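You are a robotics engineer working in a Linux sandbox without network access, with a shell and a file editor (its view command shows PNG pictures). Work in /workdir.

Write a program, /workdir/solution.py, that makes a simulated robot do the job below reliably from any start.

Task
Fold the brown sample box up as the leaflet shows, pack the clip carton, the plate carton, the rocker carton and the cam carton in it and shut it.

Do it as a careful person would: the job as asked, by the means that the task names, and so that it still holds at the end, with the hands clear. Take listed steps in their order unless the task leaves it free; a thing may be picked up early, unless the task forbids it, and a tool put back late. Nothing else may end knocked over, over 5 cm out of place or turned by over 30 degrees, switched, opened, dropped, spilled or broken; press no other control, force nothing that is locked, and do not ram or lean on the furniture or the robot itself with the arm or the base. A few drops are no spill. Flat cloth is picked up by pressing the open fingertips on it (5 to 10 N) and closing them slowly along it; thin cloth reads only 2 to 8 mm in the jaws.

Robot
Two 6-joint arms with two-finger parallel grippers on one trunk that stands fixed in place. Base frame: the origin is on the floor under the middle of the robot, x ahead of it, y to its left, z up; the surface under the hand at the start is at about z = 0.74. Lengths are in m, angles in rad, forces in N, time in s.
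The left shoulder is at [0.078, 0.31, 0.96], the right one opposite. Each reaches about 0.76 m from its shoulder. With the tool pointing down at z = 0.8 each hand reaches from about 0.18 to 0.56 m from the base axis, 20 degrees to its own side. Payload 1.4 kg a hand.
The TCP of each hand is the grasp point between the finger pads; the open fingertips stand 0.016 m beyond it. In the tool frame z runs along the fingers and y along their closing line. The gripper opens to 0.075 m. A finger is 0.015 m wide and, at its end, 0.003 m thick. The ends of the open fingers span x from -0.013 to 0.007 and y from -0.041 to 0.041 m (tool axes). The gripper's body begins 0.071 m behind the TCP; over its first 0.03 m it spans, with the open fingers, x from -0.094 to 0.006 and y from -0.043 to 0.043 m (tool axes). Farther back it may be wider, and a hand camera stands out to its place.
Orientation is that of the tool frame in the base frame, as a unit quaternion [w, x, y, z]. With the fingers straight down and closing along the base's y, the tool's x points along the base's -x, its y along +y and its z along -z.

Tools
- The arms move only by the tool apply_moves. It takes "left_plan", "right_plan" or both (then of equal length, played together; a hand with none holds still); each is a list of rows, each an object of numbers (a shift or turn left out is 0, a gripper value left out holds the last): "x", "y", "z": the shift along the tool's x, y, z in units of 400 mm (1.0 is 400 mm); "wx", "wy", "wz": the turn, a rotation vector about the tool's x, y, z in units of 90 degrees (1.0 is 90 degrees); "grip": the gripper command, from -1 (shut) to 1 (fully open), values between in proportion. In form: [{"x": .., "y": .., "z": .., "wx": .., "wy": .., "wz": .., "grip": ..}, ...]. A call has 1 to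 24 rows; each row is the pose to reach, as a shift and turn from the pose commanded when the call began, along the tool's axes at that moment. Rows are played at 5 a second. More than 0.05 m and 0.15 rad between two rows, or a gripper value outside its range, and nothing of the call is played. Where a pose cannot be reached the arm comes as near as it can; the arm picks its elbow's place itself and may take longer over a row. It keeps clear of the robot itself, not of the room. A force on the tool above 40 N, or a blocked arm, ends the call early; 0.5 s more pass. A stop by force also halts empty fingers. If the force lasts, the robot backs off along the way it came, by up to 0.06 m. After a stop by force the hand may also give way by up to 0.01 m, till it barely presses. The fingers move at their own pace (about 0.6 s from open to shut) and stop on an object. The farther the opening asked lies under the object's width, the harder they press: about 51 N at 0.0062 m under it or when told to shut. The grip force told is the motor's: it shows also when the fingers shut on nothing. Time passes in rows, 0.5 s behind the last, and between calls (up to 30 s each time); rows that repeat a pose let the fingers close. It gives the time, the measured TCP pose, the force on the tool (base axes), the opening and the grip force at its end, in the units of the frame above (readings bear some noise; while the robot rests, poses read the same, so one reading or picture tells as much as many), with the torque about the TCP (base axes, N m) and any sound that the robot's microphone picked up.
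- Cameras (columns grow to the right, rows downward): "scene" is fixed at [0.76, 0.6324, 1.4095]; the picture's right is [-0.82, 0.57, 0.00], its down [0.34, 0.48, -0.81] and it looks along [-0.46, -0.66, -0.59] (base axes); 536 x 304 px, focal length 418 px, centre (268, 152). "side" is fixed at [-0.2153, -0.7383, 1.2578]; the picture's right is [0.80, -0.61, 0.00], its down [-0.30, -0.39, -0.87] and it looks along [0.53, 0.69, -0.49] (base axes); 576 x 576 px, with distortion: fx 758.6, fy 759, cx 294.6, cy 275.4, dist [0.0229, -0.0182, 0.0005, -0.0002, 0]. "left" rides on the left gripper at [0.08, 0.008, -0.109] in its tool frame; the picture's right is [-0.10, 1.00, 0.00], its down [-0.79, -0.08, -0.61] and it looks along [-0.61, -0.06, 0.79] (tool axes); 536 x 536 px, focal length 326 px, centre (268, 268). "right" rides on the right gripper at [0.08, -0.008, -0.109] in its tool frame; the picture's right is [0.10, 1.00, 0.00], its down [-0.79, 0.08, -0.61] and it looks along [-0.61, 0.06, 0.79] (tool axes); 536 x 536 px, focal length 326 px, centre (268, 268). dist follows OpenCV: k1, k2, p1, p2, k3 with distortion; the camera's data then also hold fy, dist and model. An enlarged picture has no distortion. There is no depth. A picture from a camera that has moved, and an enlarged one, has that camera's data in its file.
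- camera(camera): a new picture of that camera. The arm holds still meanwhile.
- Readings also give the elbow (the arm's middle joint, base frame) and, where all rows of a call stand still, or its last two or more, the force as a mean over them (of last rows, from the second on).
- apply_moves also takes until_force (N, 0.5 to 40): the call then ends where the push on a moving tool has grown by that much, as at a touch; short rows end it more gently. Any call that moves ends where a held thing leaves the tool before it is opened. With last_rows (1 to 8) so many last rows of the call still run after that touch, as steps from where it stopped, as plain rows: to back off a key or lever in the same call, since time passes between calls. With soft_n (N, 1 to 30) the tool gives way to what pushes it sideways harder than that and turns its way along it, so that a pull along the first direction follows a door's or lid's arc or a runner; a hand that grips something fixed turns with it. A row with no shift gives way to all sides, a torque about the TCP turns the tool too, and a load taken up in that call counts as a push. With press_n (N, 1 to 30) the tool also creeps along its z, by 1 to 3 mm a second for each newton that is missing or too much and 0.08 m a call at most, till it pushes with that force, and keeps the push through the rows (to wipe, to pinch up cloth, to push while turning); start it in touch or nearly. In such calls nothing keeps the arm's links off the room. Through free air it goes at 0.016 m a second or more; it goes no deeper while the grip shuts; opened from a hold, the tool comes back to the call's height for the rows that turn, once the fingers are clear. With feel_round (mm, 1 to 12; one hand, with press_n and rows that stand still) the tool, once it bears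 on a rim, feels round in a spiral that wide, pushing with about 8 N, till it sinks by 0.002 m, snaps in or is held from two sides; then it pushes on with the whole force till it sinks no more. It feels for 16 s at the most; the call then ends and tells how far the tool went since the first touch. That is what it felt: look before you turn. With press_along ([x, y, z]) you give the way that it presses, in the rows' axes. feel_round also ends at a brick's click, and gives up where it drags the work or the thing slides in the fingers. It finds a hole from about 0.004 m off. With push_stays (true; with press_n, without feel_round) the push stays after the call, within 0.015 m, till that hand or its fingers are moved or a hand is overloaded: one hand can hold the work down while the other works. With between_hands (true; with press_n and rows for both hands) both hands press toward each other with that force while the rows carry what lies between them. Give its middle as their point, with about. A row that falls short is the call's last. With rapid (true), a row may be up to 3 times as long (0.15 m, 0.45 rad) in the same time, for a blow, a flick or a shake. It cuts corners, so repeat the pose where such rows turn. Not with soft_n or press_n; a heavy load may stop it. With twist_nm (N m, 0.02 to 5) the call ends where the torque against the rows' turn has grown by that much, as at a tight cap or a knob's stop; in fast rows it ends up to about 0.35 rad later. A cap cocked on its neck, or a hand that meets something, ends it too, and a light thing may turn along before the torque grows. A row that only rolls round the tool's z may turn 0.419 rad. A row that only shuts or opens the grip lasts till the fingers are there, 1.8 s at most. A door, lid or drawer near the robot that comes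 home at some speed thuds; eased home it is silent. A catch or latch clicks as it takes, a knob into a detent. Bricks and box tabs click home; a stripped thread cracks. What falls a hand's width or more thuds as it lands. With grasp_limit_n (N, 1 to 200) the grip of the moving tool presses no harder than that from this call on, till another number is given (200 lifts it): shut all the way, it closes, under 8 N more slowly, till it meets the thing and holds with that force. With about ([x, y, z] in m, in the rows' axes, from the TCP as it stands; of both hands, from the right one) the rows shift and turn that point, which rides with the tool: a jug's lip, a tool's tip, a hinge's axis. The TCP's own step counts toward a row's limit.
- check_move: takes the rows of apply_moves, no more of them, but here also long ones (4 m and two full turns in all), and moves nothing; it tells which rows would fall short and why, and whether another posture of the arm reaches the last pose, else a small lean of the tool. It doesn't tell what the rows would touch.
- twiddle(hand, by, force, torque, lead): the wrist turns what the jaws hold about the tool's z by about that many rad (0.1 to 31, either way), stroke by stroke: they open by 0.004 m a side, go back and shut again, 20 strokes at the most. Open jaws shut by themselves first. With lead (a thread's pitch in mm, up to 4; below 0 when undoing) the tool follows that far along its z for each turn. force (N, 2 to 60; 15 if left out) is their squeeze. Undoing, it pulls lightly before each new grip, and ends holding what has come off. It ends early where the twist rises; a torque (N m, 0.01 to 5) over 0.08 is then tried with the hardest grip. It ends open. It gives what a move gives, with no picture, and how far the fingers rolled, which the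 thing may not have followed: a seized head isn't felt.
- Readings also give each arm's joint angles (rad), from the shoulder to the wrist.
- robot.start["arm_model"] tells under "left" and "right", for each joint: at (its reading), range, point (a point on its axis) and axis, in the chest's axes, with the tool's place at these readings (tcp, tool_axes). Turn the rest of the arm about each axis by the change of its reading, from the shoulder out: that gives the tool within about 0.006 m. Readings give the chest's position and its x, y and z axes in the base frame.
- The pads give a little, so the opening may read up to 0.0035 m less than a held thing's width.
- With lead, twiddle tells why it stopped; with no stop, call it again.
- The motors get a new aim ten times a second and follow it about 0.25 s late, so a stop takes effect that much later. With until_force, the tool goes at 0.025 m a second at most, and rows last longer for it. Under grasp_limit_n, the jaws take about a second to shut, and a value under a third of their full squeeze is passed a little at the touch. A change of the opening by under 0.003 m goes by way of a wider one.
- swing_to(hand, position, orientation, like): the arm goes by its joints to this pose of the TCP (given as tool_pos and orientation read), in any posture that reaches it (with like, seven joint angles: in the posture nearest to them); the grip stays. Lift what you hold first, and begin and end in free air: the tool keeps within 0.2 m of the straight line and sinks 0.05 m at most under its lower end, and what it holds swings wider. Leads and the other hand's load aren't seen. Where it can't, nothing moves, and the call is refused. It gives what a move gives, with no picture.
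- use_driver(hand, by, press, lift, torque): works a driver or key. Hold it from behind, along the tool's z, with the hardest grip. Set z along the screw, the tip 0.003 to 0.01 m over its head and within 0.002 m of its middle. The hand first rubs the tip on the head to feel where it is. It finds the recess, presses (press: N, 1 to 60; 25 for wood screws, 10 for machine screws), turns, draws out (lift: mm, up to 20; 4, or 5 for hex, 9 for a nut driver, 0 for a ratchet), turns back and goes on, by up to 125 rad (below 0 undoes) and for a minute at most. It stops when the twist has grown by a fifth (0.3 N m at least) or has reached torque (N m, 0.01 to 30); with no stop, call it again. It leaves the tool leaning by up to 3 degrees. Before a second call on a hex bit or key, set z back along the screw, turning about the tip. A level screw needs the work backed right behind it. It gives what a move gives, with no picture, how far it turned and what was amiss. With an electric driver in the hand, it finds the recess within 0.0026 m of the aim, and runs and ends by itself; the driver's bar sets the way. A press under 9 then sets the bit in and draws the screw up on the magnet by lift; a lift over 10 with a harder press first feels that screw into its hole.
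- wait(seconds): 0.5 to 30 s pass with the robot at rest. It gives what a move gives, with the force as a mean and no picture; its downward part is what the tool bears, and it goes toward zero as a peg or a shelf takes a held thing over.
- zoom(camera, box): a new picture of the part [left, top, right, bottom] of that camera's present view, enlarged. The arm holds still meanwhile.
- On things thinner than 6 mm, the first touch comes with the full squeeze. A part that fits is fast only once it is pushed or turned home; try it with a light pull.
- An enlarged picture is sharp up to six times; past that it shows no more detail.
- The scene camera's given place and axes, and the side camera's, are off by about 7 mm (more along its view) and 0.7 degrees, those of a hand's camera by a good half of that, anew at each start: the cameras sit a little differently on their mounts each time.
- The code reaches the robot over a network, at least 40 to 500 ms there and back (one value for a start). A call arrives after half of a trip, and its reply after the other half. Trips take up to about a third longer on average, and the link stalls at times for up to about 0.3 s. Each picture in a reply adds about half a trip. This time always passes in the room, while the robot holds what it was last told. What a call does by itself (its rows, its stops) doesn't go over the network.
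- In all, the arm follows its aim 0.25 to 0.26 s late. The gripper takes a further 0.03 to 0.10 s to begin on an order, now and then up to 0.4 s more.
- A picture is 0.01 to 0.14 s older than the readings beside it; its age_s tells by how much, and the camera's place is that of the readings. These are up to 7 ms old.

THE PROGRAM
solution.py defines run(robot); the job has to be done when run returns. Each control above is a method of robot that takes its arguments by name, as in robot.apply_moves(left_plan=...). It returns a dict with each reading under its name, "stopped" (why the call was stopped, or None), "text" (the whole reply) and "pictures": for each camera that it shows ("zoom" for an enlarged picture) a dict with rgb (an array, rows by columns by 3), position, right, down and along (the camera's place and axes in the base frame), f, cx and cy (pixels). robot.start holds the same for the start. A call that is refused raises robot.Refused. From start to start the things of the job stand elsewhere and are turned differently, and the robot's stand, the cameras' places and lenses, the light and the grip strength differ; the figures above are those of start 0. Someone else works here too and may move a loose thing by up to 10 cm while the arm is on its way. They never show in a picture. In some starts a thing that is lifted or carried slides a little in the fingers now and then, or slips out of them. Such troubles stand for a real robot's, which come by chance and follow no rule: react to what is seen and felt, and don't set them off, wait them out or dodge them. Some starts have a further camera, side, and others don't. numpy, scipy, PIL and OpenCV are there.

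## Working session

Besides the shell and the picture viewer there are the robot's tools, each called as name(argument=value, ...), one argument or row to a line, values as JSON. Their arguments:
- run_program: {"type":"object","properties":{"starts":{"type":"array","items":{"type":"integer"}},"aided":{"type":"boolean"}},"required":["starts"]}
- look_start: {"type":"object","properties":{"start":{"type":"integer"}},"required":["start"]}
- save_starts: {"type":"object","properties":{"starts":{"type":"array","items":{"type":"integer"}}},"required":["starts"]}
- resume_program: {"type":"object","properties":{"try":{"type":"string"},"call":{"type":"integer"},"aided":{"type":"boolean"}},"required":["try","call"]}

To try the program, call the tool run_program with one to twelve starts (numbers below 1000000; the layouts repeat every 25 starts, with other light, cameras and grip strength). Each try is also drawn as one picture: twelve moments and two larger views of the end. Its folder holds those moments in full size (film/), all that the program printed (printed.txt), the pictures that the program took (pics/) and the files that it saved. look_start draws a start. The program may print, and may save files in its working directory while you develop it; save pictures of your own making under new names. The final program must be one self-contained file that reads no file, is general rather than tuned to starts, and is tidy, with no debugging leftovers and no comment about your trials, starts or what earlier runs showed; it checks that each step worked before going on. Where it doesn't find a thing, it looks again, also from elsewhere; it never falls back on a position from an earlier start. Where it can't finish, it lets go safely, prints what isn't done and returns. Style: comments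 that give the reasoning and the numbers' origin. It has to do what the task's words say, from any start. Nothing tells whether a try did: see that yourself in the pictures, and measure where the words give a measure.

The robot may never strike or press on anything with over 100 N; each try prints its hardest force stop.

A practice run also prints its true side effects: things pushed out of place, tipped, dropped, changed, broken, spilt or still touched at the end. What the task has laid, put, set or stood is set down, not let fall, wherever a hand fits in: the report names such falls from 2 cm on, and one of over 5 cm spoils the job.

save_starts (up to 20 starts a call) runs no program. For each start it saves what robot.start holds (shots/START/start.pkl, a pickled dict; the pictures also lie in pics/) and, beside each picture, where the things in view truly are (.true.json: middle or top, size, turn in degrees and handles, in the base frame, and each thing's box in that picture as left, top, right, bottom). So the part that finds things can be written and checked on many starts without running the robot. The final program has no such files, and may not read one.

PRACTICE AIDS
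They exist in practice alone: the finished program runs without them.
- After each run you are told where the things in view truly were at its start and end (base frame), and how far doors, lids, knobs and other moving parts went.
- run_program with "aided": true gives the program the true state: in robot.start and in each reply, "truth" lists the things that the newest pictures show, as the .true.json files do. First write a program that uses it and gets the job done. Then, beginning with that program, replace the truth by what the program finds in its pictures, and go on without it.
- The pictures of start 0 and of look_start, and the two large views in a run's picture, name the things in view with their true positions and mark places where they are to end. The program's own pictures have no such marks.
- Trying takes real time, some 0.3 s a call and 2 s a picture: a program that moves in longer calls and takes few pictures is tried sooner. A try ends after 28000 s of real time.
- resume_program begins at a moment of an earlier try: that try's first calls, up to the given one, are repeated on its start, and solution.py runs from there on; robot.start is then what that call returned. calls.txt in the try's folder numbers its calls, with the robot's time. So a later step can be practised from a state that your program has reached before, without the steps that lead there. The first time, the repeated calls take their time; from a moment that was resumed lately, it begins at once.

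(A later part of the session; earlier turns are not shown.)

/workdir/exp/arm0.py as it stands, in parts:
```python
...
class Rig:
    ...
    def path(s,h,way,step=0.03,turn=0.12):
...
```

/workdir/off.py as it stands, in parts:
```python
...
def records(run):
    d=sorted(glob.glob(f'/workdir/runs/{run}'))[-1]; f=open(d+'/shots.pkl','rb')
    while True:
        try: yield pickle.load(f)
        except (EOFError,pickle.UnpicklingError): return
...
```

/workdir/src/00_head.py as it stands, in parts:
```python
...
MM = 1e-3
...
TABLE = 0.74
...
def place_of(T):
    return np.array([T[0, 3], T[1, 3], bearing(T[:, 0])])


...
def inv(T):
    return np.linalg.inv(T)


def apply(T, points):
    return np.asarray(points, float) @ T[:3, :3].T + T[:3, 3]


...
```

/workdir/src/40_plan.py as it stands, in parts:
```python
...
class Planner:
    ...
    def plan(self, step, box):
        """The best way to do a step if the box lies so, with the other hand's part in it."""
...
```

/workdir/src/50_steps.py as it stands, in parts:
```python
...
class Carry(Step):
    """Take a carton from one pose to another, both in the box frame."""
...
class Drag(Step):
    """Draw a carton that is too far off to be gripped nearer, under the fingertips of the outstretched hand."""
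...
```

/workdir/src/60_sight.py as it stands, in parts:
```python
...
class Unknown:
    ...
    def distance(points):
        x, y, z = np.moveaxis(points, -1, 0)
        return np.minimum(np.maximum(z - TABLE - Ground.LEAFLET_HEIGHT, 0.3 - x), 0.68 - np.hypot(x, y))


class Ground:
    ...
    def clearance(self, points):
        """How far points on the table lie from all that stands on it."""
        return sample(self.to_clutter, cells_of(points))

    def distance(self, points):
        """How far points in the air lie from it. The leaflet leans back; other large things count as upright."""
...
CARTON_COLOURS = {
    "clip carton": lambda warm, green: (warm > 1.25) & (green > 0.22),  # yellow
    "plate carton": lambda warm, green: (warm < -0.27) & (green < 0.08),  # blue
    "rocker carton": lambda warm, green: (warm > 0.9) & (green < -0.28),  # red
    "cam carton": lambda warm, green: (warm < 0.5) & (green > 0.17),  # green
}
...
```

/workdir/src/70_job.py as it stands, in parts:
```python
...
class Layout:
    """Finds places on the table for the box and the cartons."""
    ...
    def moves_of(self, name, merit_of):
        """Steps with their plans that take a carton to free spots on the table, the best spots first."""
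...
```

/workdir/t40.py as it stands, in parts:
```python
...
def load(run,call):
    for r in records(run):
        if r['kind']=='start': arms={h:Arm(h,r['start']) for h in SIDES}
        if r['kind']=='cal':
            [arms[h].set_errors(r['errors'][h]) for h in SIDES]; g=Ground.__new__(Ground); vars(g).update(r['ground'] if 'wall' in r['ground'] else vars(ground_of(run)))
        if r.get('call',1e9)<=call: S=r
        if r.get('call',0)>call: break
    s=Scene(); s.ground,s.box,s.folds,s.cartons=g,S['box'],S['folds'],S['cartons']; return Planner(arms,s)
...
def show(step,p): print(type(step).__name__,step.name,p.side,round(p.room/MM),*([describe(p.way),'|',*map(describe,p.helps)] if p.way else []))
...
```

```bash
cd /workdir && grep -n 'cam ' runs/070_start178/log.txt | grep -E "Carry|Drag" | cut -c1-150; grep -n -A14 -E "(Carry|Drag) cam" runs/070_start178/log.txt | cut -c1-170 | tail -50; head -3 runs/070_start178/log.txt | cut -c1-300
```

```text
2:#64 Carry plate l22 cam -173 lean 0>-180 x-154 | to 510,265,0
12:#78 Carry rocker l16 cam -151 lean 30>-151 x-140 | to 600,235,0
22:#92 Carry cam r13 cam -69 lean 30>-69 x-58 | to 585,-140,-45
326:#657 Carry cam r7 cam 164 lean 30>164 x198 | to 300,-305,-45
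349:#708 Carry plate l15 cam 153 lean 0>-180 x174 | to 395,45,30
360:#730 Carry rocker l9 cam 152 lean 30>152 x237 | to 449,79,30
371:#752 Drag clip l16 cam 178 lean 35>109 x136 | to 510,175,136
374:#755 Drag clip l7 cam -157 lean 35>134 x150 | to 525,145,137
377:#757 Drag clip l12 cam -165 lean 35>109 x134 | to 510,175,136
379:#768 Carry clip l49 cam 99 lean 0>-180 x122 | to 420,128,30
22:#92 Carry cam r13 cam -69 lean 30>-69 x-58 | to 585,-140,-45
23-    above: err 1,-2,0 gap 62/62 sq 0 F 0,-2,0 
24-    down: err -1,1,6 gap 62/62 sq 0 F -1,5,1 
25-    grip: err -1,0,2 gap 41/42 sq 25 F 1,-2,0 
26-    lift: err 2,-2,-8 gap 41/42 sq 24 F 2,-8,-1 
27-    near: err 0,0,4 gap 41/42 sq 24 F -1,-8,0 
28-    lower: err 0,-2,2 gap 41/42 sq 24 F -1,-5,1 
29-    open: err 1,-1,0 gap 49/49 sq 0 F 0,-3,0 
30-    leave: err -1,-1,-6 gap 49/49 sq 0 F 0,5,-1 
31-  => 584,-142,136 {} 
32-#106 Slide box l28 cam -179 lean 18>150 x2 | cam -46 lean 18>30 x-0 to 400,0,-20
33-    look 2: [0.0, 0.0] [0.7 0.8 0.1] []
34-  => 389,-22,-28 {} 
35-#127 Pinch Rside r40 cam -90 lean 2>-180 x-90 | 
36-    near: err -2,1,4 gap 75/75 sq 0 F 0,1,2 
--
326:#657 Carry cam r7 cam 164 lean 30>164 x198 | to 300,-305,-45
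327-    above: err 1,0,1 gap 62/62 sq 0 F -2,-2,-1 
328-    down: err 1,0,3 gap 62/62 sq 0 F -5,-8,0 
329-    grip: err 0,1,1 gap 0/42 sq 0 F 1,1,0 
330-    lift: err -1,-1,-4 gap 0/42 sq 0 F -3,-7,-1 
331-  SETBACK lift the cam is not in the jaws
332-    look 2: [0.0, 0.0] [0.7 0.7 0.1] []
333-  => 640,-156,45 {} 
334-#675 Shift box l36 cam 90 lean 0>-0 x-76 | to 400,90,30
335-    down: err 0,-1,3 gap 24/24 sq 0 F -3,1,1 
336-    grip: err 1,0,2 gap 2/3 sq 27 F 0,1,0 
337-    leave: err 2,1,-4 gap 24/24 sq 0 F 1,-3,-1 
338-    look 2: [0.01, 0.0] [0.6 0.8 0.1] []
339-  => 405,89,30 {} 
340-#688 LiftLid back wall r25 cam 90 lean 0>90 x-72 | cam 180 lean 18>90 x-30 
box 294,-119,-61 {clip: 612,-11,135, plate: 388,108,126, rocker: 488,141,-32, cam: 520,73,50}
#64 Carry plate l22 cam -173 lean 0>-180 x-154 | to 510,265,0
    above: err -1,-1,-1 gap 62/62 sq 0 F 3,1,0 
```

```bash
cd /workdir && head -3 runs/070_start196/log.txt | cut -c1-300; grep -n -E "^#|SETBACK|WORK|NOTE|=>|REPLAN" runs/070_start196/log.txt | cut -c1-170 | sed -n '/Roll/,$p' | tail -70
```

```text
box 386,-225,15 {clip: 365,208,142, plate: 373,80,54, rocker: 691,19,24, cam: 478,21,-46}
#60 Carry clip l24 cam 126 lean 15>126 x92 | to 330,295,45
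    above: err -1,2,-1 gap 62/62 sq 0 F 3,0,0 
358:#696 Pinch lid flap r17 cam 180 lean 8>-164 x5 | 
366:  => 439,-149,-29 {lid flap: 19} 
367:#709 Pinch lid flap r18 cam 180 lean 8>-180 x5 | 
375:  => 442,-149,-29 {lid flap: 45} 
376:#721 Pinch lid flap r24 cam 180 lean 8>-180 x5 | 
385:  => 441,-148,-29 {lid flap: 64} 
386:#734 LiftLid back wall r8 cam -90 lean 0>90 x72 | cam 90 lean 44>90 x-30 
394:  => 441,-149,-28 {back wall: 23} 
395:#754 Carry clip l28 cam -106 lean 30>-106 x-307 | to 397,-163,-28
405:  => 397,-159,-29 {} 
406:#776 Carry cam l10 cam -149 lean 45>-149 x-117 | to 454,-195,-28
407:  SETBACK approach the cam is gone
409:  => 518,229,-9 {Llid wing: 91} 
410:#791 Carry cam l13 cam -70 lean 45>-70 x-109 | to 424,-110,-29
411:  SETBACK approach the cam is gone
413:  => 518,225,0 {Rback ear: 98} 
414:#804 Carry cam l10 cam -152 lean 45>-152 x-117 | to 454,-195,-28
415:  SETBACK approach the cam is gone
417:  => 518,230,-7 {} 
418:#819 Carry cam l10 cam 111 lean 15>-69 x-110 | to 423,-110,-29
419:  REPLAN
420:  => 507,221,0 {} 
421:#822 Carry cam l16 cam -151 lean 30>-151 x-120 | to 423,-110,-29
431:  => 422,-112,-28 {} 
432:#842 Carry plate l12 cam -80 lean 45>-80 x-239 | to 455,-194,-28
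433:  REPLAN
434:  => 399,292,-2 {} 
435:#845 Drag rocker l11 cam -112 lean 55>173 x133 | to 480,130,27
436:  SETBACK approach the rocker is gone
438:  => 694,22,33 {} TRUE {Rback ear: 94}
439:#861 Drag rocker l11 cam -103 lean 48>-175 x134 | to 480,130,33
440:  REPLAN
441:  => 679,21,28 {} TRUE {Rback ear: 94}
442:#864 Drag rocker l15 cam -64 lean 48>-136 x120 | to 480,130,28
443:  NOTE stopped in row 3 (Lhand): the force on the tool passed its limit at 41 N (the readings are from after the stop); the commanded pose is now the measured one
444:  SETBACK approach stopped in row 3 (Lhand): the force on the tool passed its limit at 41 N (the readings
446:  => 691,21,34 {} TRUE {Rback ear: 94}
447:#886 Drag rocker l13 cam -101 lean 48>173 x130 | to 495,115,34
448:  REPLAN
449:  => 678,22,27 {} TRUE {Rback ear: 94}
450:#889 Drag rocker l17 cam -115 lean 48>172 x120 | to 480,40,27
451:  NOTE stopped in row 2 (Lhand): the force on the tool passed its limit at 40 N (the readings are from after the stop); the commanded pose is now the measured one
452:  SETBACK approach stopped in row 2 (Lhand): the force on the tool passed its limit at 40 N (the readings
454:  => 667,41,46 {} TRUE {Rback ear: 94}
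455:#911 Carry rocker l13 cam 165 lean 45>165 x102 | to 405,25,0
464:  => 413,43,-8 {} TRUE {Rback ear: 94}
465:#928 Carry rocker r49 cam -160 lean 15>-160 x-118 | to 453,-195,-28
466:  SETBACK approach the rocker is gone
468:  => 416,50,-14 {} TRUE {Rback ear: 94}
469:#944 Carry rocker r45 cam -166 lean 15>-166 x-119 | to 454,-194,-28
470:  SETBACK approach the rocker is gone
472:  => 415,55,-13 {} 
473:#965 Carry rocker r43 cam -165 lean 15>-165 x-121 | to 452,-192,-28
474:  SETBACK approach the rocker is gone
476:  => 406,20,-1 {} 
477:#983 Carry rocker r22 cam -152 lean 0>-180 x-111 | to 452,-195,-28
478:  SETBACK approach the rocker is gone
479:  NOTE Rhand out of reach, approached as far as the arm can: row 4 (row 4: joint 4 at its end (1 is at the shoulder); short by 0.011 m and 0.0 rad)
480:  NOTE Rhand out of reach, approached as far as the arm can: row 2 (row 2: joint 4 at its end (1 is at the shoulder); short by 0.009 m and 0.0 rad)
482:  => 416,48,-15 {} TRUE {Rback ear: 94}
483:#1007 Carry rocker r48 cam -167 lean 15>-167 x-119 | to 454,-195,-28
484:  SETBACK approach the rocker is gone
486:  => 415,56,-12 {} 
487:#1026 Carry rocker r43 cam -164 lean 15>-164 x-120 | to 451,-191,-28
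488:  SETBACK approach the rocker is gone
490:  => 405,20,2 {} 
491:#1043 Carry rocker r22 cam -150 lean 0>-180 x-112 | to 453,-195,-28
492:  SETBACK approach the rocker is gone
493:  NOTE Rhand out of reach, approached as far as the arm can: row 4 (row 4: joint 4 at its end (1 is at the shoulder); short by 0.009 m and 0.0 rad)
495:  => 416,48,-14 {} TRUE {Rback ear: 94}
```

```bash
cd /workdir && cat > t59.py <<'E'
"""t59.py GLOBS: true carton moves that no step explains"""
from off import *
import glob,os
for g in sys.argv[1:]:
  for d in sorted(glob.glob('runs/'+g)):
    run=os.path.basename(d); last={}; cur=None; steps=[]
    for r in records(run):
        if r['kind']=='step': steps.append((r['call'],r['type'],r['name']))
        if r['kind']=='shot':
            for n,t in r['truth'].items():
                if n in CARTON_COLOURS and t['t']>=r['t']-.1:
                    c=np.r_[np.array(t['centre'])/MM,t['yaw']]
                    if n in last and np.linalg.norm((c-last[n][1])[:3])>4:
                        ss=[s for s in steps if s[0]>=last[n][0]]+[s for s in steps if s[0]<last[n][0]][-1:]
                        if '-a' in sys.argv or not any(s[2]==n for s in ss): print(run,n,last[n][0],r['call'],last[n][1].round(),c.round(),ss[:4])
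                    last[n]=(r['call'],c)
E
python3 t59.py 070_start178 070_start196 -a | cut -c1-220; echo; python3 t59.py '070*' '069*' '068*'| cut -c1-220
```

```text
070_start178 plate carton 67 78 [389. 110. 750. -55.] [507. 266. 750.   0.] [(64, 'Carry', 'plate carton')]
070_start178 rocker carton 81 92 [489. 144. 750. 148.] [ 593.  236.  750. -179.] [(78, 'Carry', 'rocker carton')]
070_start178 cam carton 95 106 [522.  76. 750.  50.] [ 584. -142.  750.  -45.] [(92, 'Carry', 'cam carton')]
070_start178 cam carton 660 669 [ 584. -142.  750.  -45.] [ 645. -150.  750.  -44.] [(657, 'Carry', 'cam carton')]
070_start178 plate carton 711 717 [507. 266. 750.   0.] [394.  44. 823.  29.] [(708, 'Carry', 'plate carton')]
070_start178 plate carton 717 724 [394.  44. 823.  29.] [393.  46. 753.  30.] [(708, 'Carry', 'plate carton')]
070_start178 rocker carton 734 740 [ 593.  236.  750. -179.] [ 446.   74.  824. -151.] [(730, 'Carry', 'rocker carton')]
070_start178 rocker carton 740 747 [ 446.   74.  824. -151.] [ 445.   76.  753. -150.] [(730, 'Carry', 'rocker carton')]
070_start178 clip carton 759 768 [612.  -6. 750. 136.] [504. 175. 750. 137.] [(757, 'Drag', 'clip carton')]
070_start178 clip carton 772 778 [504. 175. 750. 137.] [ 417.  129.  823. -150.] [(768, 'Carry', 'clip carton')]
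070_start178 clip carton 778 785 [ 417.  129.  823. -150.] [ 418.  127.  753. -150.] [(768, 'Carry', 'clip carton')]
070_start196 clip carton 63 74 [357. 204. 750. 143.] [ 327.  298.  750. -133.] [(60, 'Carry', 'clip carton')]
070_start196 plate carton 77 88 [367.  78. 750.  55.] [401. 299. 750.   1.] [(74, 'Carry', 'plate carton')]
070_start196 cam carton 90 101 [472.  21. 750. 135.] [ 509.  224.  750. -179.] [(88, 'Carry', 'cam carton')]
070_start196 clip carton 758 764 [ 327.  298.  750. -133.] [ 397. -163.  825.  152.] [(754, 'Carry', 'clip carton')]
070_start196 clip carton 764 771 [ 397. -163.  825.  152.] [ 394. -158.  753.  152.] [(754, 'Carry', 'clip carton')]
070_start196 cam carton 825 831 [ 509.  224.  750. -179.] [ 422. -111.  825.  153.] [(822, 'Carry', 'cam carton')]
070_start196 clip carton 831 838 [ 394. -158.  753.  152.] [ 392. -164.  753.  154.] [(822, 'Carry', 'cam carton')]
070_start196 cam carton 831 838 [ 422. -111.  825.  153.] [ 415. -114.  753.  152.] [(822, 'Carry', 'cam carton')]
070_start196 rocker carton 891 903 [ 680.   20.  750. -152.] [ 660.   48.  761. -135.] [(889, 'Drag', 'rocker carton')]
070_start196 rocker carton 914 925 [ 660.   48.  761. -135.] [404.  35. 761. 180.] [(911, 'Carry', 'rocker carton')]

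070_start175 clip carton 881 892 [ 360.   27.  753. -179.] [356.  40. 753. 171.] [(878, 'Shut', 'lid')]
070_start175 plate carton 881 892 [291.  23. 753.   1.] [288.  48. 753. -10.] [(878, 'Shut', 'lid')]
070_start175 rocker carton 881 892 [ 295.  -35.  753. -179.] [281. -10. 753. 170.] [(878, 'Shut', 'lid')]
070_start175 cam carton 881 892 [ 353.  -35.  753. -179.] [338. -20. 753. 170.] [(878, 'Shut', 'lid')]
070_start175 clip carton 911 925 [357.  38. 753. 172.] [351.  16. 753. 174.] [(878, 'Shut', 'lid')]
070_start175 plate carton 911 925 [288.  46. 753.  -9.] [281.  21. 753.  -7.] [(878, 'Shut', 'lid')]
070_start175 rocker carton 911 925 [283. -12. 753. 172.] [278. -38. 753. 174.] [(878, 'Shut', 'lid')]
070_start175 cam carton 911 925 [340. -22. 753. 171.] [336. -45. 753. 174.] [(878, 'Shut', 'lid')]
070_start175 clip carton 942 950 [351.  16. 753. 174.] [ 354.   23.  753. -180.] [(938, 'Shift', 'box')]
070_start175 rocker carton 942 950 [278. -38. 753. 174.] [ 288.  -38.  753. -180.] [(938, 'Shift', 'box')]
070_start175 cam carton 942 950 [336. -45. 753. 174.] [346. -40. 753. 180.] [(938, 'Shift', 'box')]
070_start175 clip carton 967 977 [ 354.   23.  753. -180.] [353.  30. 753. 175.] [(964, 'Shut', 'lid')]
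070_start175 plate carton 967 977 [285.  21. 753.  -1.] [283.  33. 753.  -6.] [(964, 'Shut', 'lid')]
070_start175 rocker carton 967 977 [ 288.  -38.  753. -180.] [281. -25. 753. 175.] [(964, 'Shut', 'lid')]
070_start175 cam carton 967 977 [346. -40. 753. 180.] [339. -32. 753. 175.] [(964, 'Shut', 'lid')]
070_start175 plate carton 996 1004 [283.  33. 753.  -5.] [284.  27. 753.  -4.] [(964, 'Shut', 'lid')]
070_start175 rocker carton 996 1004 [282. -26. 753. 175.] [283. -32. 753. 176.] [(964, 'Shut', 'lid')]
070_start175 cam carton 996 1004 [340. -32. 753. 175.] [341. -37. 753. 176.] [(964, 'Shut', 'lid')]
070_start179 plate carton 705 712 [ 380. -163.  753.  160.] [ 381. -159.  753.  159.] [(696, 'Carry', 'cam carton')]
070_start180 cam carton 741 748 [389. -42. 753. 159.] [384. -40. 753. 159.] [(732, 'Carry', 'rocker carton')]
070_start180 clip carton 796 803 [ 427. -121.  753.  -22.] [414. -91. 753.   9.] [(793, 'Shift', 'box')]
070_start180 plate carton 796 803 [368. -96. 753. -22.] [ 351. -100.  753.    9.] [(793, 'Shift', 'box')]
070_start180 rocker carton 796 803 [448. -63. 753. -22.] [403. -31. 753.   8.] [(793, 'Shift', 'box')]
070_start180 cam carton 796 803 [390. -45. 753. 158.] [ 344.  -45.  753. -172.] [(793, 'Shift', 'box')]
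070_start180 plate carton 844 847 [ 350. -100.  753.    9.] [347. -97. 753.   8.] [(816, 'Shut', 'lid')]
070_start181 cam carton 636 643 [ 367. -221.  753. -164.] [ 371. -218.  753. -166.] [(627, 'Carry', 'rocker carton')]
070_start181 plate carton 688 695 [ 317. -231.  753. -166.] [ 372. -187.  753. -171.] [(685, 'Shift', 'box')]
070_start181 rocker carton 688 695 [ 360. -155.  753.   16.] [ 421. -114.  753.   12.] [(685, 'Shift', 'box')]
070_start181 cam carton 688 695 [ 371. -218.  753. -166.] [ 427. -178.  753. -170.] [(685, 'Shift', 'box')]
070_start181 clip carton 764 767 [ 360. -123.  753. -170.] [ 357. -118.  753. -173.] [(736, 'Shut', 'lid')]
070_start181 plate carton 764 767 [ 371. -186.  753. -171.] [ 365. -181.  753. -174.] [(736, 'Shut', 'lid')]
070_start181 cam carton 764 767 [ 426. -178.  753. -171.] [ 420. -176.  753. -174.] [(736, 'Shut', 'lid')]
070_start185 cam carton 123 132 [523. -70. 750. -24.] [529. -75. 750. -29.] [(120, 'Pinch', 'right side')]
070_start185 cam carton 138 147 [529. -75. 750. -29.] [540. -83. 750. -35.] [(135, 'Pinch', 'right side')]
070_start185 clip carton 914 924 [347.  25. 753.   0.] [345.  53. 753. -14.] [(911, 'Shut', 'lid')]
070_start185 plate carton 914 924 [287.  23. 753.   1.] [287.  68. 753. -15.] [(911, 'Shut', 'lid')]
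070_start185 rocker carton 914 924 [349. -33. 753.   0.] [337.   9. 753. -12.] [(911, 'Shut', 'lid')]
070_start185 cam carton 914 924 [ 294.  -33.  753. -180.] [280.  23. 753. 159.] [(911, 'Shut', 'lid')]
070_start185 clip carton 924 928 [345.  53. 753. -14.] [342.  50. 753. -15.] [(911, 'Shut', 'lid')]
070_start185 rocker carton 924 928 [337.   9. 753. -12.] [333.   6. 753. -13.] [(911, 'Shut', 'lid')]
070_start185 cam carton 924 928 [280.  23. 753. 159.] [276.  21. 753. 157.] [(911, 'Shut', 'lid')]
070_start185 plate carton 934 937 [284.  66. 753. -16.] [285.  62. 753. -14.] [(911, 'Shut', 'lid')]
070_start185 cam carton 934 937 [276.  21. 753. 157.] [278.  17. 753. 159.] [(911, 'Shut', 'lid')]
070_start185 clip carton 943 946 [344.  47. 753. -12.] [347.  42. 753.  -6.] [(911, 'Shut', 'lid')]
070_start185 plate carton 943 946 [285.  60. 753. -13.] [287.  49. 753.  -7.] [(911, 'Shut', 'lid')]
070_start185 rocker carton 943 946 [337.   3. 753. -10.] [345.  -3. 753.  -4.] [(911, 'Shut', 'lid')]
070_start185 cam carton 943 946 [279.  15. 753. 160.] [287.   3. 753. 166.] [(911, 'Shut', 'lid')]
070_start185 clip carton 952 960 [347.  41. 753.  -6.] [344.  36. 753.  -4.] [(911, 'Shut', 'lid')]
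070_start185 plate carton 952 960 [288.  48. 753.  -7.] [284.  40. 753.  -6.] [(911, 'Shut', 'lid')]
070_start185 rocker carton 952 960 [346.  -4. 753.  -4.] [343.  -9. 753.  -2.] [(911, 'Shut', 'lid')]
070_start185 cam carton 952 960 [287.   2. 753. 167.] [284.  -6. 753. 168.] [(911, 'Shut', 'lid')]
070_start196 clip carton 831 838 [ 394. -158.  753.  152.] [ 392. -164.  753.  154.] [(822, 'Carry', 'cam carton')]
070_start199 clip carton 644 651 [ 284. -146.  753.   28.] [ 280. -148.  753.   28.] [(634, 'Carry', 'plate carton')]
070_start199 cam carton 644 651 [ 338. -120.  753. -152.] [ 333. -121.  753. -151.] [(634, 'Carry', 'plate carton')]
070_start199 clip carton 666 673 [ 280. -148.  753.   28.] [ 286. -145.  753.   28.] [(656, 'Carry', 'rocker carton')]
070_start199 plate carton 666 673 [ 305. -201.  753.   29.] [ 302. -207.  753.   32.] [(656, 'Carry', 'rocker carton')]
070_start199 cam carton 666 673 [ 333. -121.  753. -151.] [ 338. -119.  753. -152.] [(656, 'Carry', 'rocker carton')]
070_start199 clip carton 721 729 [ 286. -145.  753.   28.] [ 301. -168.  753.   30.] [(718, 'Shift', 'box')]
070_start199 plate carton 721 729 [ 308. -205.  753.   28.] [ 323. -228.  753.   30.] [(718, 'Shift', 'box')]
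070_start199 rocker carton 721 729 [ 363. -172.  753. -151.] [ 378. -194.  753. -150.] [(718, 'Shift', 'box')]
070_start199 cam carton 721 729 [ 338. -119.  753. -152.] [ 352. -141.  753. -150.] [(718, 'Shift', 'box')]
069_start152 rocker carton 612 620 [ 358. -213.  753.   17.] [ 415. -174.  753.   21.] [(609, 'Shift', 'box')]
069_start152 cam carton 612 620 [ 345. -154.  753. -164.] [ 398. -117.  753. -160.] [(609, 'Shift', 'box')]
069_start152 cam carton 638 645 [ 398. -117.  753. -160.] [ 402. -115.  753. -162.] [(631, 'Carry', 'plate carton')]
069_start152 rocker carton 700 711 [ 416. -176.  753.   21.] [ 423. -176.  753.   19.] [(691, 'Carry', 'clip carton')]
069_start156 clip carton 709 717 [ 418.   40.  753. -163.] [ 428.   40.  753. -163.] [(706, 'Drag', 'rocker carton')]
069_start156 clip carton 832 861 [ 429.   40.  753. -163.] [ 427.   45.  753. -163.] [(830, 'Shut', 'lid')]
069_start156 plate carton 832 861 [ 507.    6.  753. -161.] [ 504.    9.  753. -162.] [(830, 'Shut', 'lid')]
069_start156 rocker carton 832 861 [ 440.  -13.  753. -161.] [ 437.   -9.  753. -163.] [(830, 'Shut', 'lid')]
069_start156 cam carton 832 861 [ 483.   57.  753. -161.] [ 481.   61.  753. -162.] [(830, 'Shut', 'lid')]
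069_start156 clip carton 865 895 [ 427.   45.  753. -163.] [ 426.   50.  753. -165.] [(863, 'Shut', 'lid')]
069_start156 rocker carton 865 895 [ 437.   -9.  753. -163.] [ 435.   -5.  753. -164.] [(863, 'Shut', 'lid')]
069_start159 clip carton 772 779 [ 336.  -68.  753. -170.] [ 341.  -64.  753. -172.] [(765, 'Carry', 'rocker carton')]
069_start159 clip carton 801 808 [ 340.  -65.  753. -171.] [ 345.  -65.  753. -169.] [(798, 'Drag', 'cam carton')]
069_start159 rocker carton 801 808 [394.   2. 753.   9.] [398.   3. 753.  11.] [(798, 'Drag', 'cam carton')]
069_start159 clip carton 848 876 [ 345.  -66.  753. -169.] [ 356.  -53.  753. -165.] [(845, 'Shut', 'lid')]
069_start159 plate carton 848 876 [ 324.  -14.  753. -170.] [ 331.   -2.  753. -165.] [(845, 'Shut', 'lid')]
069_start159 rocker carton 848 876 [398.   3. 753.  11.] [403.  21. 753.  16.] [(845, 'Shut', 'lid')]
069_start159 cam carton 848 876 [399. -56. 753.  11.] [410. -39. 753.  16.] [(845, 'Shut', 'lid')]
069_start159 clip carton 881 910 [ 356.  -53.  753. -165.] [ 346.  -34.  753. -167.] [(879, 'Shut', 'lid')]
069_start159 plate carton 881 910 [ 331.   -2.  753. -165.] [ 328.    6.  753. -168.] [(879, 'Shut', 'lid')]
069_start159 rocker carton 881 910 [403.  21. 753.  16.] [402.  27. 753.  19.] [(879, 'Shut', 'lid')]
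069_start159 cam carton 881 910 [410. -39. 753.  16.] [408. -20. 753.  26.] [(879, 'Shut', 'lid')]
069_start159 clip carton 919 950 [ 346.  -34.  753. -167.] [ 334.   -8.  753. -178.] [(917, 'Shut', 'lid')]
069_start159 plate carton 919 950 [ 328.    6.  753. -168.] [ 324.   34.  753. -178.] [(917, 'Shut', 'lid')]
069_start159 rocker carton 919 950 [402.  27. 753.  19.] [400.  42. 753.  15.] [(917, 'Shut', 'lid')]
069_start159 cam carton 919 950 [408. -20. 753.  26.] [400.  -4. 753.  20.] [(917, 'Shut', 'lid')]
069_start162 clip carton 747 776 [ 381.   21.  753. -161.] [ 378.   25.  753. -163.] [(744, 'Shut', 'lid')]
069_start162 rocker carton 747 776 [ 359.   76.  753. -161.] [ 357.   80.  753. -163.] [(744, 'Shut', 'lid')]
068_start126 cam carton 682 687 [368.  -5. 753.  -1.] [374.  -4. 753.   0.] [(673, 'Carry', 'plate carton')]
068_start126 clip carton 696 704 [ 366.   53.  753. -180.] [ 346.  -29.  753. -179.] [(692, 'Shift', 'box')]
068_start126 plate carton 696 704 [305.  -7. 753.   0.] [286. -90. 753.   0.] [(692, 'Shift', 'box')]
068_start126 cam carton 696 704 [374.  -4. 753.   0.] [354. -87. 753.   1.] [(692, 'Shift', 'box')]
068_start126 plate carton 716 728 [286. -90. 753.   0.] [290. -82. 753.  -1.] [(706, 'Carry', 'rocker carton')]
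068_start126 cam carton 716 728 [354. -87. 753.   1.] [359. -81. 753.  -3.] [(706, 'Carry', 'rocker carton')]
068_start126 clip carton 742 752 [347. -28. 753. 178.] [ 355.  -20.  753. -180.] [(735, 'Carry', 'rocker carton')]
068_start126 plate carton 742 752 [290. -82. 753.  -1.] [300. -70. 753.  -1.] [(735, 'Carry', 'rocker carton')]
068_start126 cam carton 742 752 [359. -81. 753.  -3.] [369. -71. 753.  -4.] [(735, 'Carry', 'rocker carton')]
068_start126 clip carton 768 778 [ 355.  -20.  753. -180.] [ 361.  -11.  753. -175.] [(761, 'Carry', 'rocker carton')]
068_start126 plate carton 768 778 [300. -70. 753.  -1.] [309. -60. 753.  -2.] [(761, 'Carry', 'rocker carton')]
068_start126 cam carton 768 778 [369. -71. 753.  -4.] [377. -61. 753.  -5.] [(761, 'Carry', 'rocker carton')]
068_start129 plate carton 832 840 [384. -57. 753. 152.] [ 278. -163.  753.  164.] [(830, 'Drag', 'clip carton')]
068_start129 rocker carton 832 840 [ 359. -106.  753.  -30.] [ 263. -216.  753.  -18.] [(830, 'Drag', 'clip carton')]
068_start129 cam carton 832 840 [ 413. -133.  753.  -30.] [ 323. -231.  753.  -18.] [(830, 'Drag', 'clip carton')]
068_start129 cam carton 870 875 [ 323. -231.  753.  -18.] [ 321. -236.  753.  -18.] [(863, 'Carry', 'clip carton')]
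068_start129 clip carton 878 885 [ 342. -184.  753.  162.] [438. -90. 753. 150.] [(875, 'Shift', 'box')]
068_start129 plate carton 878 885 [ 278. -163.  753.  164.] [379. -56. 753. 152.] [(875, 'Shift', 'box')]
068_start129 rocker carton 878 885 [ 263. -216.  753.  -18.] [ 355. -105.  753.  -30.] [(875, 'Shift', 'box')]
068_start129 cam carton 878 885 [ 321. -236.  753.  -18.] [ 407. -136.  753.  -30.] [(875, 'Shift', 'box')]
068_start129 clip carton 917 938 [439. -88. 753. 153.] [446. -78. 753. 160.] [(914, 'Shut', 'lid')]
068_start129 plate carton 917 938 [377. -57. 753. 156.] [382. -54. 753. 162.] [(914, 'Shut', 'lid')]
068_start129 rocker carton 917 938 [ 355. -107.  753.  -26.] [ 365. -106.  753.  -20.] [(914, 'Shut', 'lid')]
068_start129 cam carton 917 938 [ 410. -136.  753.  -27.] [ 423. -128.  753.  -20.] [(914, 'Shut', 'lid')]
068_start129 clip carton 944 965 [446. -78. 753. 160.] [455. -62. 753. 168.] [(941, 'Shut', 'lid')]
068_start129 plate carton 944 965 [382. -54. 753. 162.] [388. -47. 753. 170.] [(941, 'Shut', 'lid')]
068_start129 rocker carton 944 965 [ 365. -106.  753.  -20.] [ 379. -101.  753.  -12.] [(941, 'Shut', 'lid')]
068_start129 cam carton 944 965 [ 423. -128.  753.  -20.] [ 439. -115.  753.  -12.] [(941, 'Shut', 'lid')]
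068_start131 clip carton 816 846 [378. -64. 753. 170.] [363. -73. 753. 163.] [(813, 'Shut', 'lid')]
068_start131 plate carton 816 846 [328.  -2. 753. 170.] [321.  -6. 753. 163.] [(813, 'Shut', 'lid')]
068_start131 rocker carton 816 846 [316. -53. 753. 169.] [302. -55. 753. 162.] [(813, 'Shut', 'lid')]
068_start131 cam carton 816 846 [390. -11. 753. -11.] [380. -23. 753. -18.] [(813, 'Shut', 'lid')]
068_start131 clip carton 880 887 [364. -73. 753. 163.] [378. -72. 753. 167.] [(877, 'Shift', 'box')]
068_start131 plate carton 880 887 [321.  -5. 753. 163.] [330.  -8. 753. 167.] [(877, 'Shift', 'box')]
068_start131 rocker carton 880 887 [303. -55. 753. 162.] [316. -59. 753. 166.] [(877, 'Shift', 'box')]
068_start131 cam carton 880 887 [381. -22. 753. -18.] [391. -21. 753. -14.] [(877, 'Shift', 'box')]
068_start131 clip carton 894 924 [378. -72. 753. 167.] [371. -77. 753. 164.] [(891, 'Shut', 'lid')]
068_start131 rocker carton 894 924 [316. -59. 753. 166.] [310. -60. 753. 163.] [(891, 'Shut', 'lid')]
068_start131 cam carton 894 924 [391. -21. 753. -14.] [387. -26. 753. -18.] [(891, 'Shut', 'lid')]
```

```bash
cd /workdir && sed -n '/^def find_carton/,$p' src/60_sight.py; grep -n "^def \|^class \|    def " src/60_sight.py src/62_track.py | cut -c1-120; cat off.py | head -40
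```

```text
def find_carton(views, name, panels, near=None):
    """The pose of a carton, wherever these views show it or else near an earlier pose; None if they don't."""
    fits = [fit_carton(views, name, spot, panels) for spot in spots_of(views, name)
            if near is None or np.linalg.norm(spot - near[:2, 3]) < 0.13]
    return max(fits + [(0.52, None)], key=lambda fit: fit[0])[1]


src/60_sight.py:10:def ramp(values, low, high):
src/60_sight.py:14:def sample(image, pixels):
src/60_sight.py:18:def fill(mask, pixels, value=1):
src/60_sight.py:24:def sum_over(mask, image):
src/60_sight.py:28:class View:
src/60_sight.py:31:    def __init__(self, arm, other, picture):
src/60_sight.py:46:    def ridges(self):
src/60_sight.py:51:    def coloured(self, carton):
src/60_sight.py:55:    def hulls(self):
src/60_sight.py:58:    def past(self, plates, point):
src/60_sight.py:64:    def sees(self, points):
src/60_sight.py:68:    def pixels(self, points):
src/60_sight.py:71:    def unhidden(self, other):
src/60_sight.py:88:    def silhouette(self, solids, fine=1):
src/60_sight.py:95:    def covered(self, evidence, solids):
src/60_sight.py:99:    def offset(self, solids, reach):
src/60_sight.py:105:    def match(self, box, folds, reach, shift=0):
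src/60_sight.py:128:def rim_points(box, folds):
src/60_sight.py:132:def misfit(views, matches, points):
src/60_sight.py:138:def adjust(residuals, start, expected, spread, scale):
src/60_sight.py:157:def calibrate(arms, views, matches, box, scale):
src/60_sight.py:159:    def residuals(numbers):
src/60_sight.py:181:def from_above(views, image_of, height=0.0):
src/60_sight.py:189:def cells_of(points):
src/60_sight.py:194:def footprint(solids):
src/60_sight.py:201:def distance_to(mask):
src/60_sight.py:205:def patches_of(mask, cells):
src/60_sight.py:211:def find_box(views, folds, yaws):
src/60_sight.py:223:class Unknown:
src/60_sight.py:228:    def distance(points):
src/60_sight.py:233:class Ground:
src/60_sight.py:238:    def __init__(self, views, box, own_things):
src/60_sight.py:259:    def foot_of(cells, box):
src/60_sight.py:269:    def on_table(self, points):
src/60_sight.py:273:    def clearance(self, points):
src/60_sight.py:277:    def distance(self, points):
src/60_sight.py:301:def climb(score, start, steps, rounds):
src/60_sight.py:311:def hulls_of(mask):
src/60_sight.py:319:def fit_carton(views, name, near, panels):
src/60_sight.py:321:    def corners(place, swollen=1):
src/60_sight.py:324:    def score(place):
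src/60_sight.py:345:def spots_of(views, name):
src/60_sight.py:351:def find_carton(views, name, panels, near=None):
src/62_track.py:5:def make_panel_map():
src/62_track.py:16:def panel_at(points):
src/62_track.py:21:def cut_points(name):
src/62_track.py:32:class Shape:
src/62_track.py:35:    def __init__(self, numbers):
src/62_track.py:40:    def placed(self, points):
src/62_track.py:44:    def cuts(self):
src/62_track.py:47:    def cuts_in(self, view):
src/62_track.py:59:    def likeness(self, view, with_cuts=True):
src/62_track.py:68:    def doubt(self, view):
src/62_track.py:75:    def match_cuts(self, view, reach):
src/62_track.py:86:def numbers_of(box, folds):
src/62_track.py:90:def refine(views, numbers, spread, reaches):
src/62_track.py:92:    def residuals(values):
src/62_track.py:109:def likeness(views, numbers, with_cuts=True):
src/62_track.py:114:def scanned(views, numbers, *names, step=4):
src/62_track.py:124:def fit_shape(views, guesses, unsure):
src/62_track.py:126:    def doubt(numbers):
src/62_track.py:130:    def placed(numbers):
src/62_track.py:131:        def moved(by):
src/62_track.py:136:    def roughly(numbers):
"""offline harness: rebuild views of a run"""
import os
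os.environ['OMP_NUM_THREADS']='1'; os.environ['OPENBLAS_NUM_THREADS']='1'
import sys,glob,pickle,time
for f in sorted(glob.glob('/workdir/src/*.py')): exec(compile(open(f).read(),f,'exec'))
np.set_printoptions(precision=3,suppress=True,linewidth=200)
def load(run):
    d=sorted(glob.glob(f'/workdir/runs/{run}*'))[-1]; D=pickle.load(open(d+'/shots.pkl','rb'))
    class R: start=D['start']
    job=Job(R); job.arms=job.mover.arms; views=[]
    for s in D['shots']:
        if s['cam'] not in SIDES or s['zoom']: continue
        for h,a in job.arms.items(): a.reading,a.gap=s['read'][h]; a.q=joints_for(h,a.reading)
        v=View(job.arms[s['cam']],job.arms[OTHER[s['cam']]],s['pic']); v.rgb=s['pic']['rgb']; v.truth=s['truth']; v.t=s['t']; v.shot=s; views.append(v)
    return job,views,D
def draw(v,solids,pts=None,text=''):
    im=(v.rgb[...,::-1]*(0.5+0.5*v.free[...,None])).astype(np.uint8)[:400].copy()
    for c in solids: cv2.polylines(im,[(v.pixels(c[len(c)//2:])*16).astype(np.int32)],True,(0,255,255),1,cv2.LINE_AA,4)
    if pts is not None:
        for p in pts: cv2.circle(im,tuple(p.round().astype(int).tolist()),1,(0,0,255),-1)
    cv2.putText(im,text,(3,392),0,.7,(255,255,255),2); return im
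def sheet(ims,n,w=None):
    if w: ims=[cv2.resize(i,(w,i.shape[0]*w//i.shape[1]),interpolation=cv2.INTER_AREA) for i in ims]
    ims=ims+[ims[0]*0]*(-len(ims)%n); cv2.imwrite('/workdir/v/m.png',np.vstack([np.hstack(ims[i:i+n]) for i in range(0,len(ims),n)]))
def loadcal(run):
    job,views,D=load(run); E,job.scene.box=pickle.load(open(f'/workdir/v/err_{run}.pkl','rb'))
    for h,a in job.arms.items(): a.set_errors(E[h])
    for v in views: v.camera=v.arm.camera_pose(v.q)
    return job,views,D
SURVEYS='054_start4 054_start5 054_start6 054_start9 054_start12 054_start16 054_start18 054_start21 053_start22'.split()
def topmap(views,ground=None,k=2):
    ch=[from_above(views,lambda v:v.rgb[...,c]) for c in (2,1,0)]
    im=np.dstack([m for m,s in ch]).astype(np.uint8)
    im=cv2.resize(im,None,fx=k,fy=k)
    if ground is not None:
        for m,c in ((ground.inside>0,(0,255,0)),(ground.to_clutter==0,(0,0,255))):
            cs,_=cv2.findContours(cv2.resize(m.astype(np.uint8),None,fx=k,fy=k,interpolation=0),cv2.RETR_LIST,cv2.CHAIN_APPROX_NONE); cv2.drawContours(im,cs,-1,c,1)
        for f,L in ground.leaflets: poly(im,apply(f,[(0,-L/2,0),(0,L/2,0),(.03,0,0)]),(255,0,255),k)
    return im
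def poly(im,p,c,k=2): cv2.polylines(im,[(((cells_of(np.array(p))+.5)*k-.5)*16).astype(np.int32)],True,c,1,cv2.LINE_AA,4)
```

```bash
cd /workdir && sed -n 223,350p src/60_sight.py; tail -22 runs/070_start178/log.txt | cut -c1-150 | grep -v look
```

```text
class Unknown:
    """Stands for the ground until it has been seen: anything ahead may be as tall as the leaflet,
    and a wall may stand just beyond the hands' working range."""

    @staticmethod
    def distance(points):
        x, y, z = np.moveaxis(points, -1, 0)
        return np.minimum(np.maximum(z - TABLE - Ground.LEAFLET_HEIGHT, 0.3 - x), 0.68 - np.hypot(x, y))


class Ground:
    """The table's outline, the things on it that are to stay as they are, and the wall behind it."""

    LEAFLET_HEIGHT, LEAFLET_LEAN, CLUTTER_HEIGHT = 0.27, 33, 0.035

    def __init__(self, views, box, own_things):
        share, seen = from_above(views, lambda view: view.table)
        table = ndimage.binary_opening(share > 0.25, iterations=2)
        own = distance_to(footprint(own_things)) <= 0.02
        outline = footprint([CELLS[table & max(patches_of(table | own, 1), key=np.count_nonzero)]])
        self.inside = distance_to(~outline) - distance_to(outline)
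        foreign = (self.inside > 0.015) & seen & ~own
        clutter = foreign & (share < 0.3)
        large = sorted(patches_of(clutter, 400), key=lambda patch: cdist(CELLS[patch], [box[:2, 3]]).min())
        # Small shiny things mirror the table's colour, and show by their edges alone.
        plain, _ = from_above(views, lambda view: cv2.dilate(view.ridges, np.ones((3, 3))) < 0, 0.005)
        small = foreign & (plain < 0.4) & (distance_to(sum(large, np.zeros_like(table))) > 0.03)
        clutter = sum(patches_of(small, 5), clutter)
        self.to_clutter, self.to_tall = distance_to(clutter), distance_to(sum(large[1:], np.zeros_like(table)))
        self.leaflets = [self.foot_of(CELLS[patch], box) for patch in large[:1]]
        # The wall runs along that edge of the table which lies behind the leaflet.
        behind = bearing(self.leaflets[0][0][:, 0]) if large else 0
        self.to_wall = heading(behind + wrap(cv2.minAreaRect(np.float32(CELLS[outline]))[2] - behind, 90))
        self.wall = (CELLS[outline] @ self.to_wall[:2]).max()

    @staticmethod
    def foot_of(cells, box):
        """The frame and the length of the leaflet's foot: its longest straight border that faces the box."""
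        feet = []
        for angle in range(-90, 90):
            behind, along = ((cells - box[:2, 3]) @ heading(a)[:2] for a in (angle, angle + 90))
            border = along[behind < behind.min() + 0.02]
            middle = (behind.min(), (border.min() + border.max()) / 2, 0)
            feet.append((len(border) * (behind.min() > 0), on_table(*box[:2, 3], angle) @ pose(p=middle), np.ptp(border)))
        return max(feet, key=lambda foot: foot[0])[1:]

    def on_table(self, points):
        """How far points lie inside the table's outline."""
        return sample(self.inside, cells_of(points))

    def clearance(self, points):
        """How far points on the table lie from all that stands on it."""
        return sample(self.to_clutter, cells_of(points))

    def distance(self, points):
        """How far points in the air lie from it. The leaflet leans back; other large things count as upright."""
        height = points[..., 2] - TABLE
        distance = np.minimum.reduce([np.maximum(self.clearance(points), height - self.CLUTTER_HEIGHT),
                                      np.maximum(sample(self.to_tall, cells_of(points)), height - self.LEAFLET_HEIGHT),
                                      self.wall - 0.01 - points @ self.to_wall])
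        for foot, length in self.leaflets:
            x, y, _ = np.moveaxis(apply(inv(foot), points), -1, 0)
            before = height * sin(self.LEAFLET_LEAN) - x * cos(self.LEAFLET_LEAN)
            beside, above = abs(y) - length / 2 - 0.01, height - self.LEAFLET_HEIGHT
            distance = np.minimum(distance, np.maximum.reduce([before, beside, above]))
        return distance


# ---------------------------------------------------------------- the cartons

CARTON_COLOURS = {
    "clip carton": lambda warm, green: (warm > 1.25) & (green > 0.22),  # yellow
    "plate carton": lambda warm, green: (warm < -0.27) & (green < 0.08),  # blue
    "rocker carton": lambda warm, green: (warm > 0.9) & (green < -0.28),  # red
    "cam carton": lambda warm, green: (warm < 0.5) & (green > 0.17),  # green
}


def climb(score, start, steps, rounds):
    """The numbers near a start that score best, by ever finer steps along each."""
    best, value = np.array(start, float), score(start)
    for fineness in 0.5 ** np.arange(rounds).repeat(2):
        for step in np.vstack([np.diag(steps), -np.diag(steps)]) * fineness:
            while (better := score(best + step)) > value:
                best, value = best + step, better
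    return best, value


def hulls_of(mask):
    """The convex hulls of a mask's patches, with those that nearly touch taken as one."""
    labels, hulls = ndimage.label(ndimage.maximum_filter(mask, 5))[0] * mask, np.zeros(mask.shape, np.uint8)
    for i in np.flatnonzero(np.bincount(labels.ravel())[1:] > 20) + 1:
        fill(hulls, np.argwhere(labels == i)[:, ::-1])
    return hulls


def fit_carton(views, name, near, panels):
    """How well a carton of this colour matches the views near a point (1 at best), and its pose. The panels may hide a part."""
    def corners(place, swollen=1):
        return [apply(on_table(*place), CARTON_CORNERS * swollen)]

    def score(place):
        return sum(view.covered(image, corners(place)) for view, image in zip(views, evidence))

    views = [view for view in views if view.sees(corners((*near, 0))[0]).mean() > 0.7]
    views = sorted(views, key=lambda view: np.linalg.norm(view.camera[:3, 3] - (*near, TABLE)))[:4]
    if not views:
        return 0.0, None
    hulls, clear = [view.hulls[name] for view in views], [view.past(panels, (*near, TABLE + 0.01)) for view in views]
    # The label's coloured border is too thin to show from afar, so white beside a hull counts nearly as much.
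    # In front of the box, so does all that is bluer than card.
    pale = [view.label | (view.warm < 0.5) & view.silhouette(panels) for view in views]
    evidence = [np.float32(np.where(hull, 1, np.where(likely > sum(view.hulls.values()), 0.8, -1))) * mask
                for view, hull, likely, mask in zip(views, hulls, pale, clear)]
    place, _ = max((climb(score, (*near, yaw), (0.008, 0.008, 12), 5) for yaw in range(0, 180, 45)), key=lambda fit: fit[1])
    area = sum(max(view.covered(mask, corners(place)), view.covered(view.free, corners(place)) * 0.7)
               for view, mask in zip(views, clear)) + 1
    own, around = (sum(view.covered(hull, corners(place, swollen)) for view, hull in zip(views, hulls))
                   for swollen in (1, (1.6, 1.8, 1)))
    return min(score(place) - 2 * (around - own), 1.5 * own) / area, on_table(*place)


def spots_of(views, name):
    """Places on the table that show a carton's colour, the nearest to the robot first."""
    likely = ndimage.gaussian_filter(from_above(views, lambda view: view.coloured(name), CARTON[2] / 2 * MM)[0], 3)
    return sorted(CELLS[(likely > 0.1) & (likely == ndimage.maximum_filter(likely, 15))], key=np.linalg.norm)


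    above: err -1,-1,1 gap 62/62 sq 0 F -4,5,-1 
    down: err 0,-2,3 gap 62/62 sq 0 F 1,-1,1 
    grip: err 0,-1,1 gap 41/42 sq 24 F -1,1,0 
    lift: err -1,1,-6 gap 41/42 sq 24 F -3,3,-1 
    near: err 1,0,2 gap 41/42 sq 25 F -1,0,0 
    lower: err 0,1,0 gap 41/42 sq 24 F 0,0,3 
    open: err 0,1,0 gap 50/49 sq 0 F -1,0,0 
    leave: err -1,3,-3 gap 49/49 sq 0 F 1,-1,0 
  => 419,128,30 {Lback ear: 94} 
WORK out of reach: cam
WORK out of reach: cam
WORK out of reach: cam
WORK out of reach: cam
WORK out of reach: cam
WORK out of reach: cam
end 1542s real 1727s calls 817
```

```bash
cd /workdir && ls runs/070_start178/ runs/070_start178/film | head -30; cat t52.py
```

```text
runs/070_start178/:
calls.txt
film
film.png
log.txt
pics
printed.txt
shots.pkl
solution.py
texts.txt

runs/070_start178/film:
00_0s.png
01_46s.png
02_82s.png
03_167s.png
04_268s.png
05_373s.png
06_572s.png
07_746s.png
08_914s.png
09_1127s.png
10_1315s.png
11_1542s.png
from t40 import *
run,call=sys.argv[1].split(':'); P=load(run,int(call)); step=next_fold(P.scene.folds,dict.fromkeys(FLAT,3)); B=P.scene.box
print({k:round(v) for k,v in step.folds.items() if v>3})
for side in SIDES:
    own=P.rate(step.choice,side,step,B,[step.folds],step.keeps_off)
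    print(side,len(own.ways),[len(P.rate(h.choice,OTHER[side],step,B,h.shapes,h.keeps_off).ways) for h in step.helps])
    for w in step.choice.ways[::4]:
        ks=outline_of(w); q=joints_for(side,B@np.array([k.T for _,k in ks])); c=balls(side,q,np.array([k.gap for _,k in ks]))
        d=(box_distance(apply(inv(B),c),step.folds)-RADII)[:,BEHIND_FINGERS].min(1); j=joint_room(q)
        print('  ',w.style,round(j.min(),2),ks[j.argmin()][0],round(d.min()/MM),ks[d.argmin()][0])
```

```bash
cd /workdir && cat > t60.py <<'E'
from t40 import *
P=load('070_start178',817); s=P.scene; L=Layout(P); n='cam carton'; c=s.cartons[n]; print(place_of(c),place_of(s.box),[ (place_of(f),l) for f,l in s.ground.leaflets], s.ground.clearance(c[:3,3][None]), s.ground.distance(c[:3,3][None]+[(0,0,.02)]))
here=inv(s.box)@c
for st in (Carry(s.folds,n,here,here),Drag(s.folds,n,here,apply(inv(s.box),(.52,-.18,TABLE)),s.box)): show(st,P.plan(st,s.box))
print(len(list(itertools.islice(L.moves_of(n,lambda p:0*p[:,0]),5))))
E
python3 t60.py
```

```text
[  0.647  -0.156 -43.5  ] [ 0.406  0.09  29.725] [(array([  0.376,  -0.326, -47.   ]), np.float64(0.4315659322284756))] [0.097] [0.088]
Carry cam carton None -1000
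Drag cam carton None -1000
0
```

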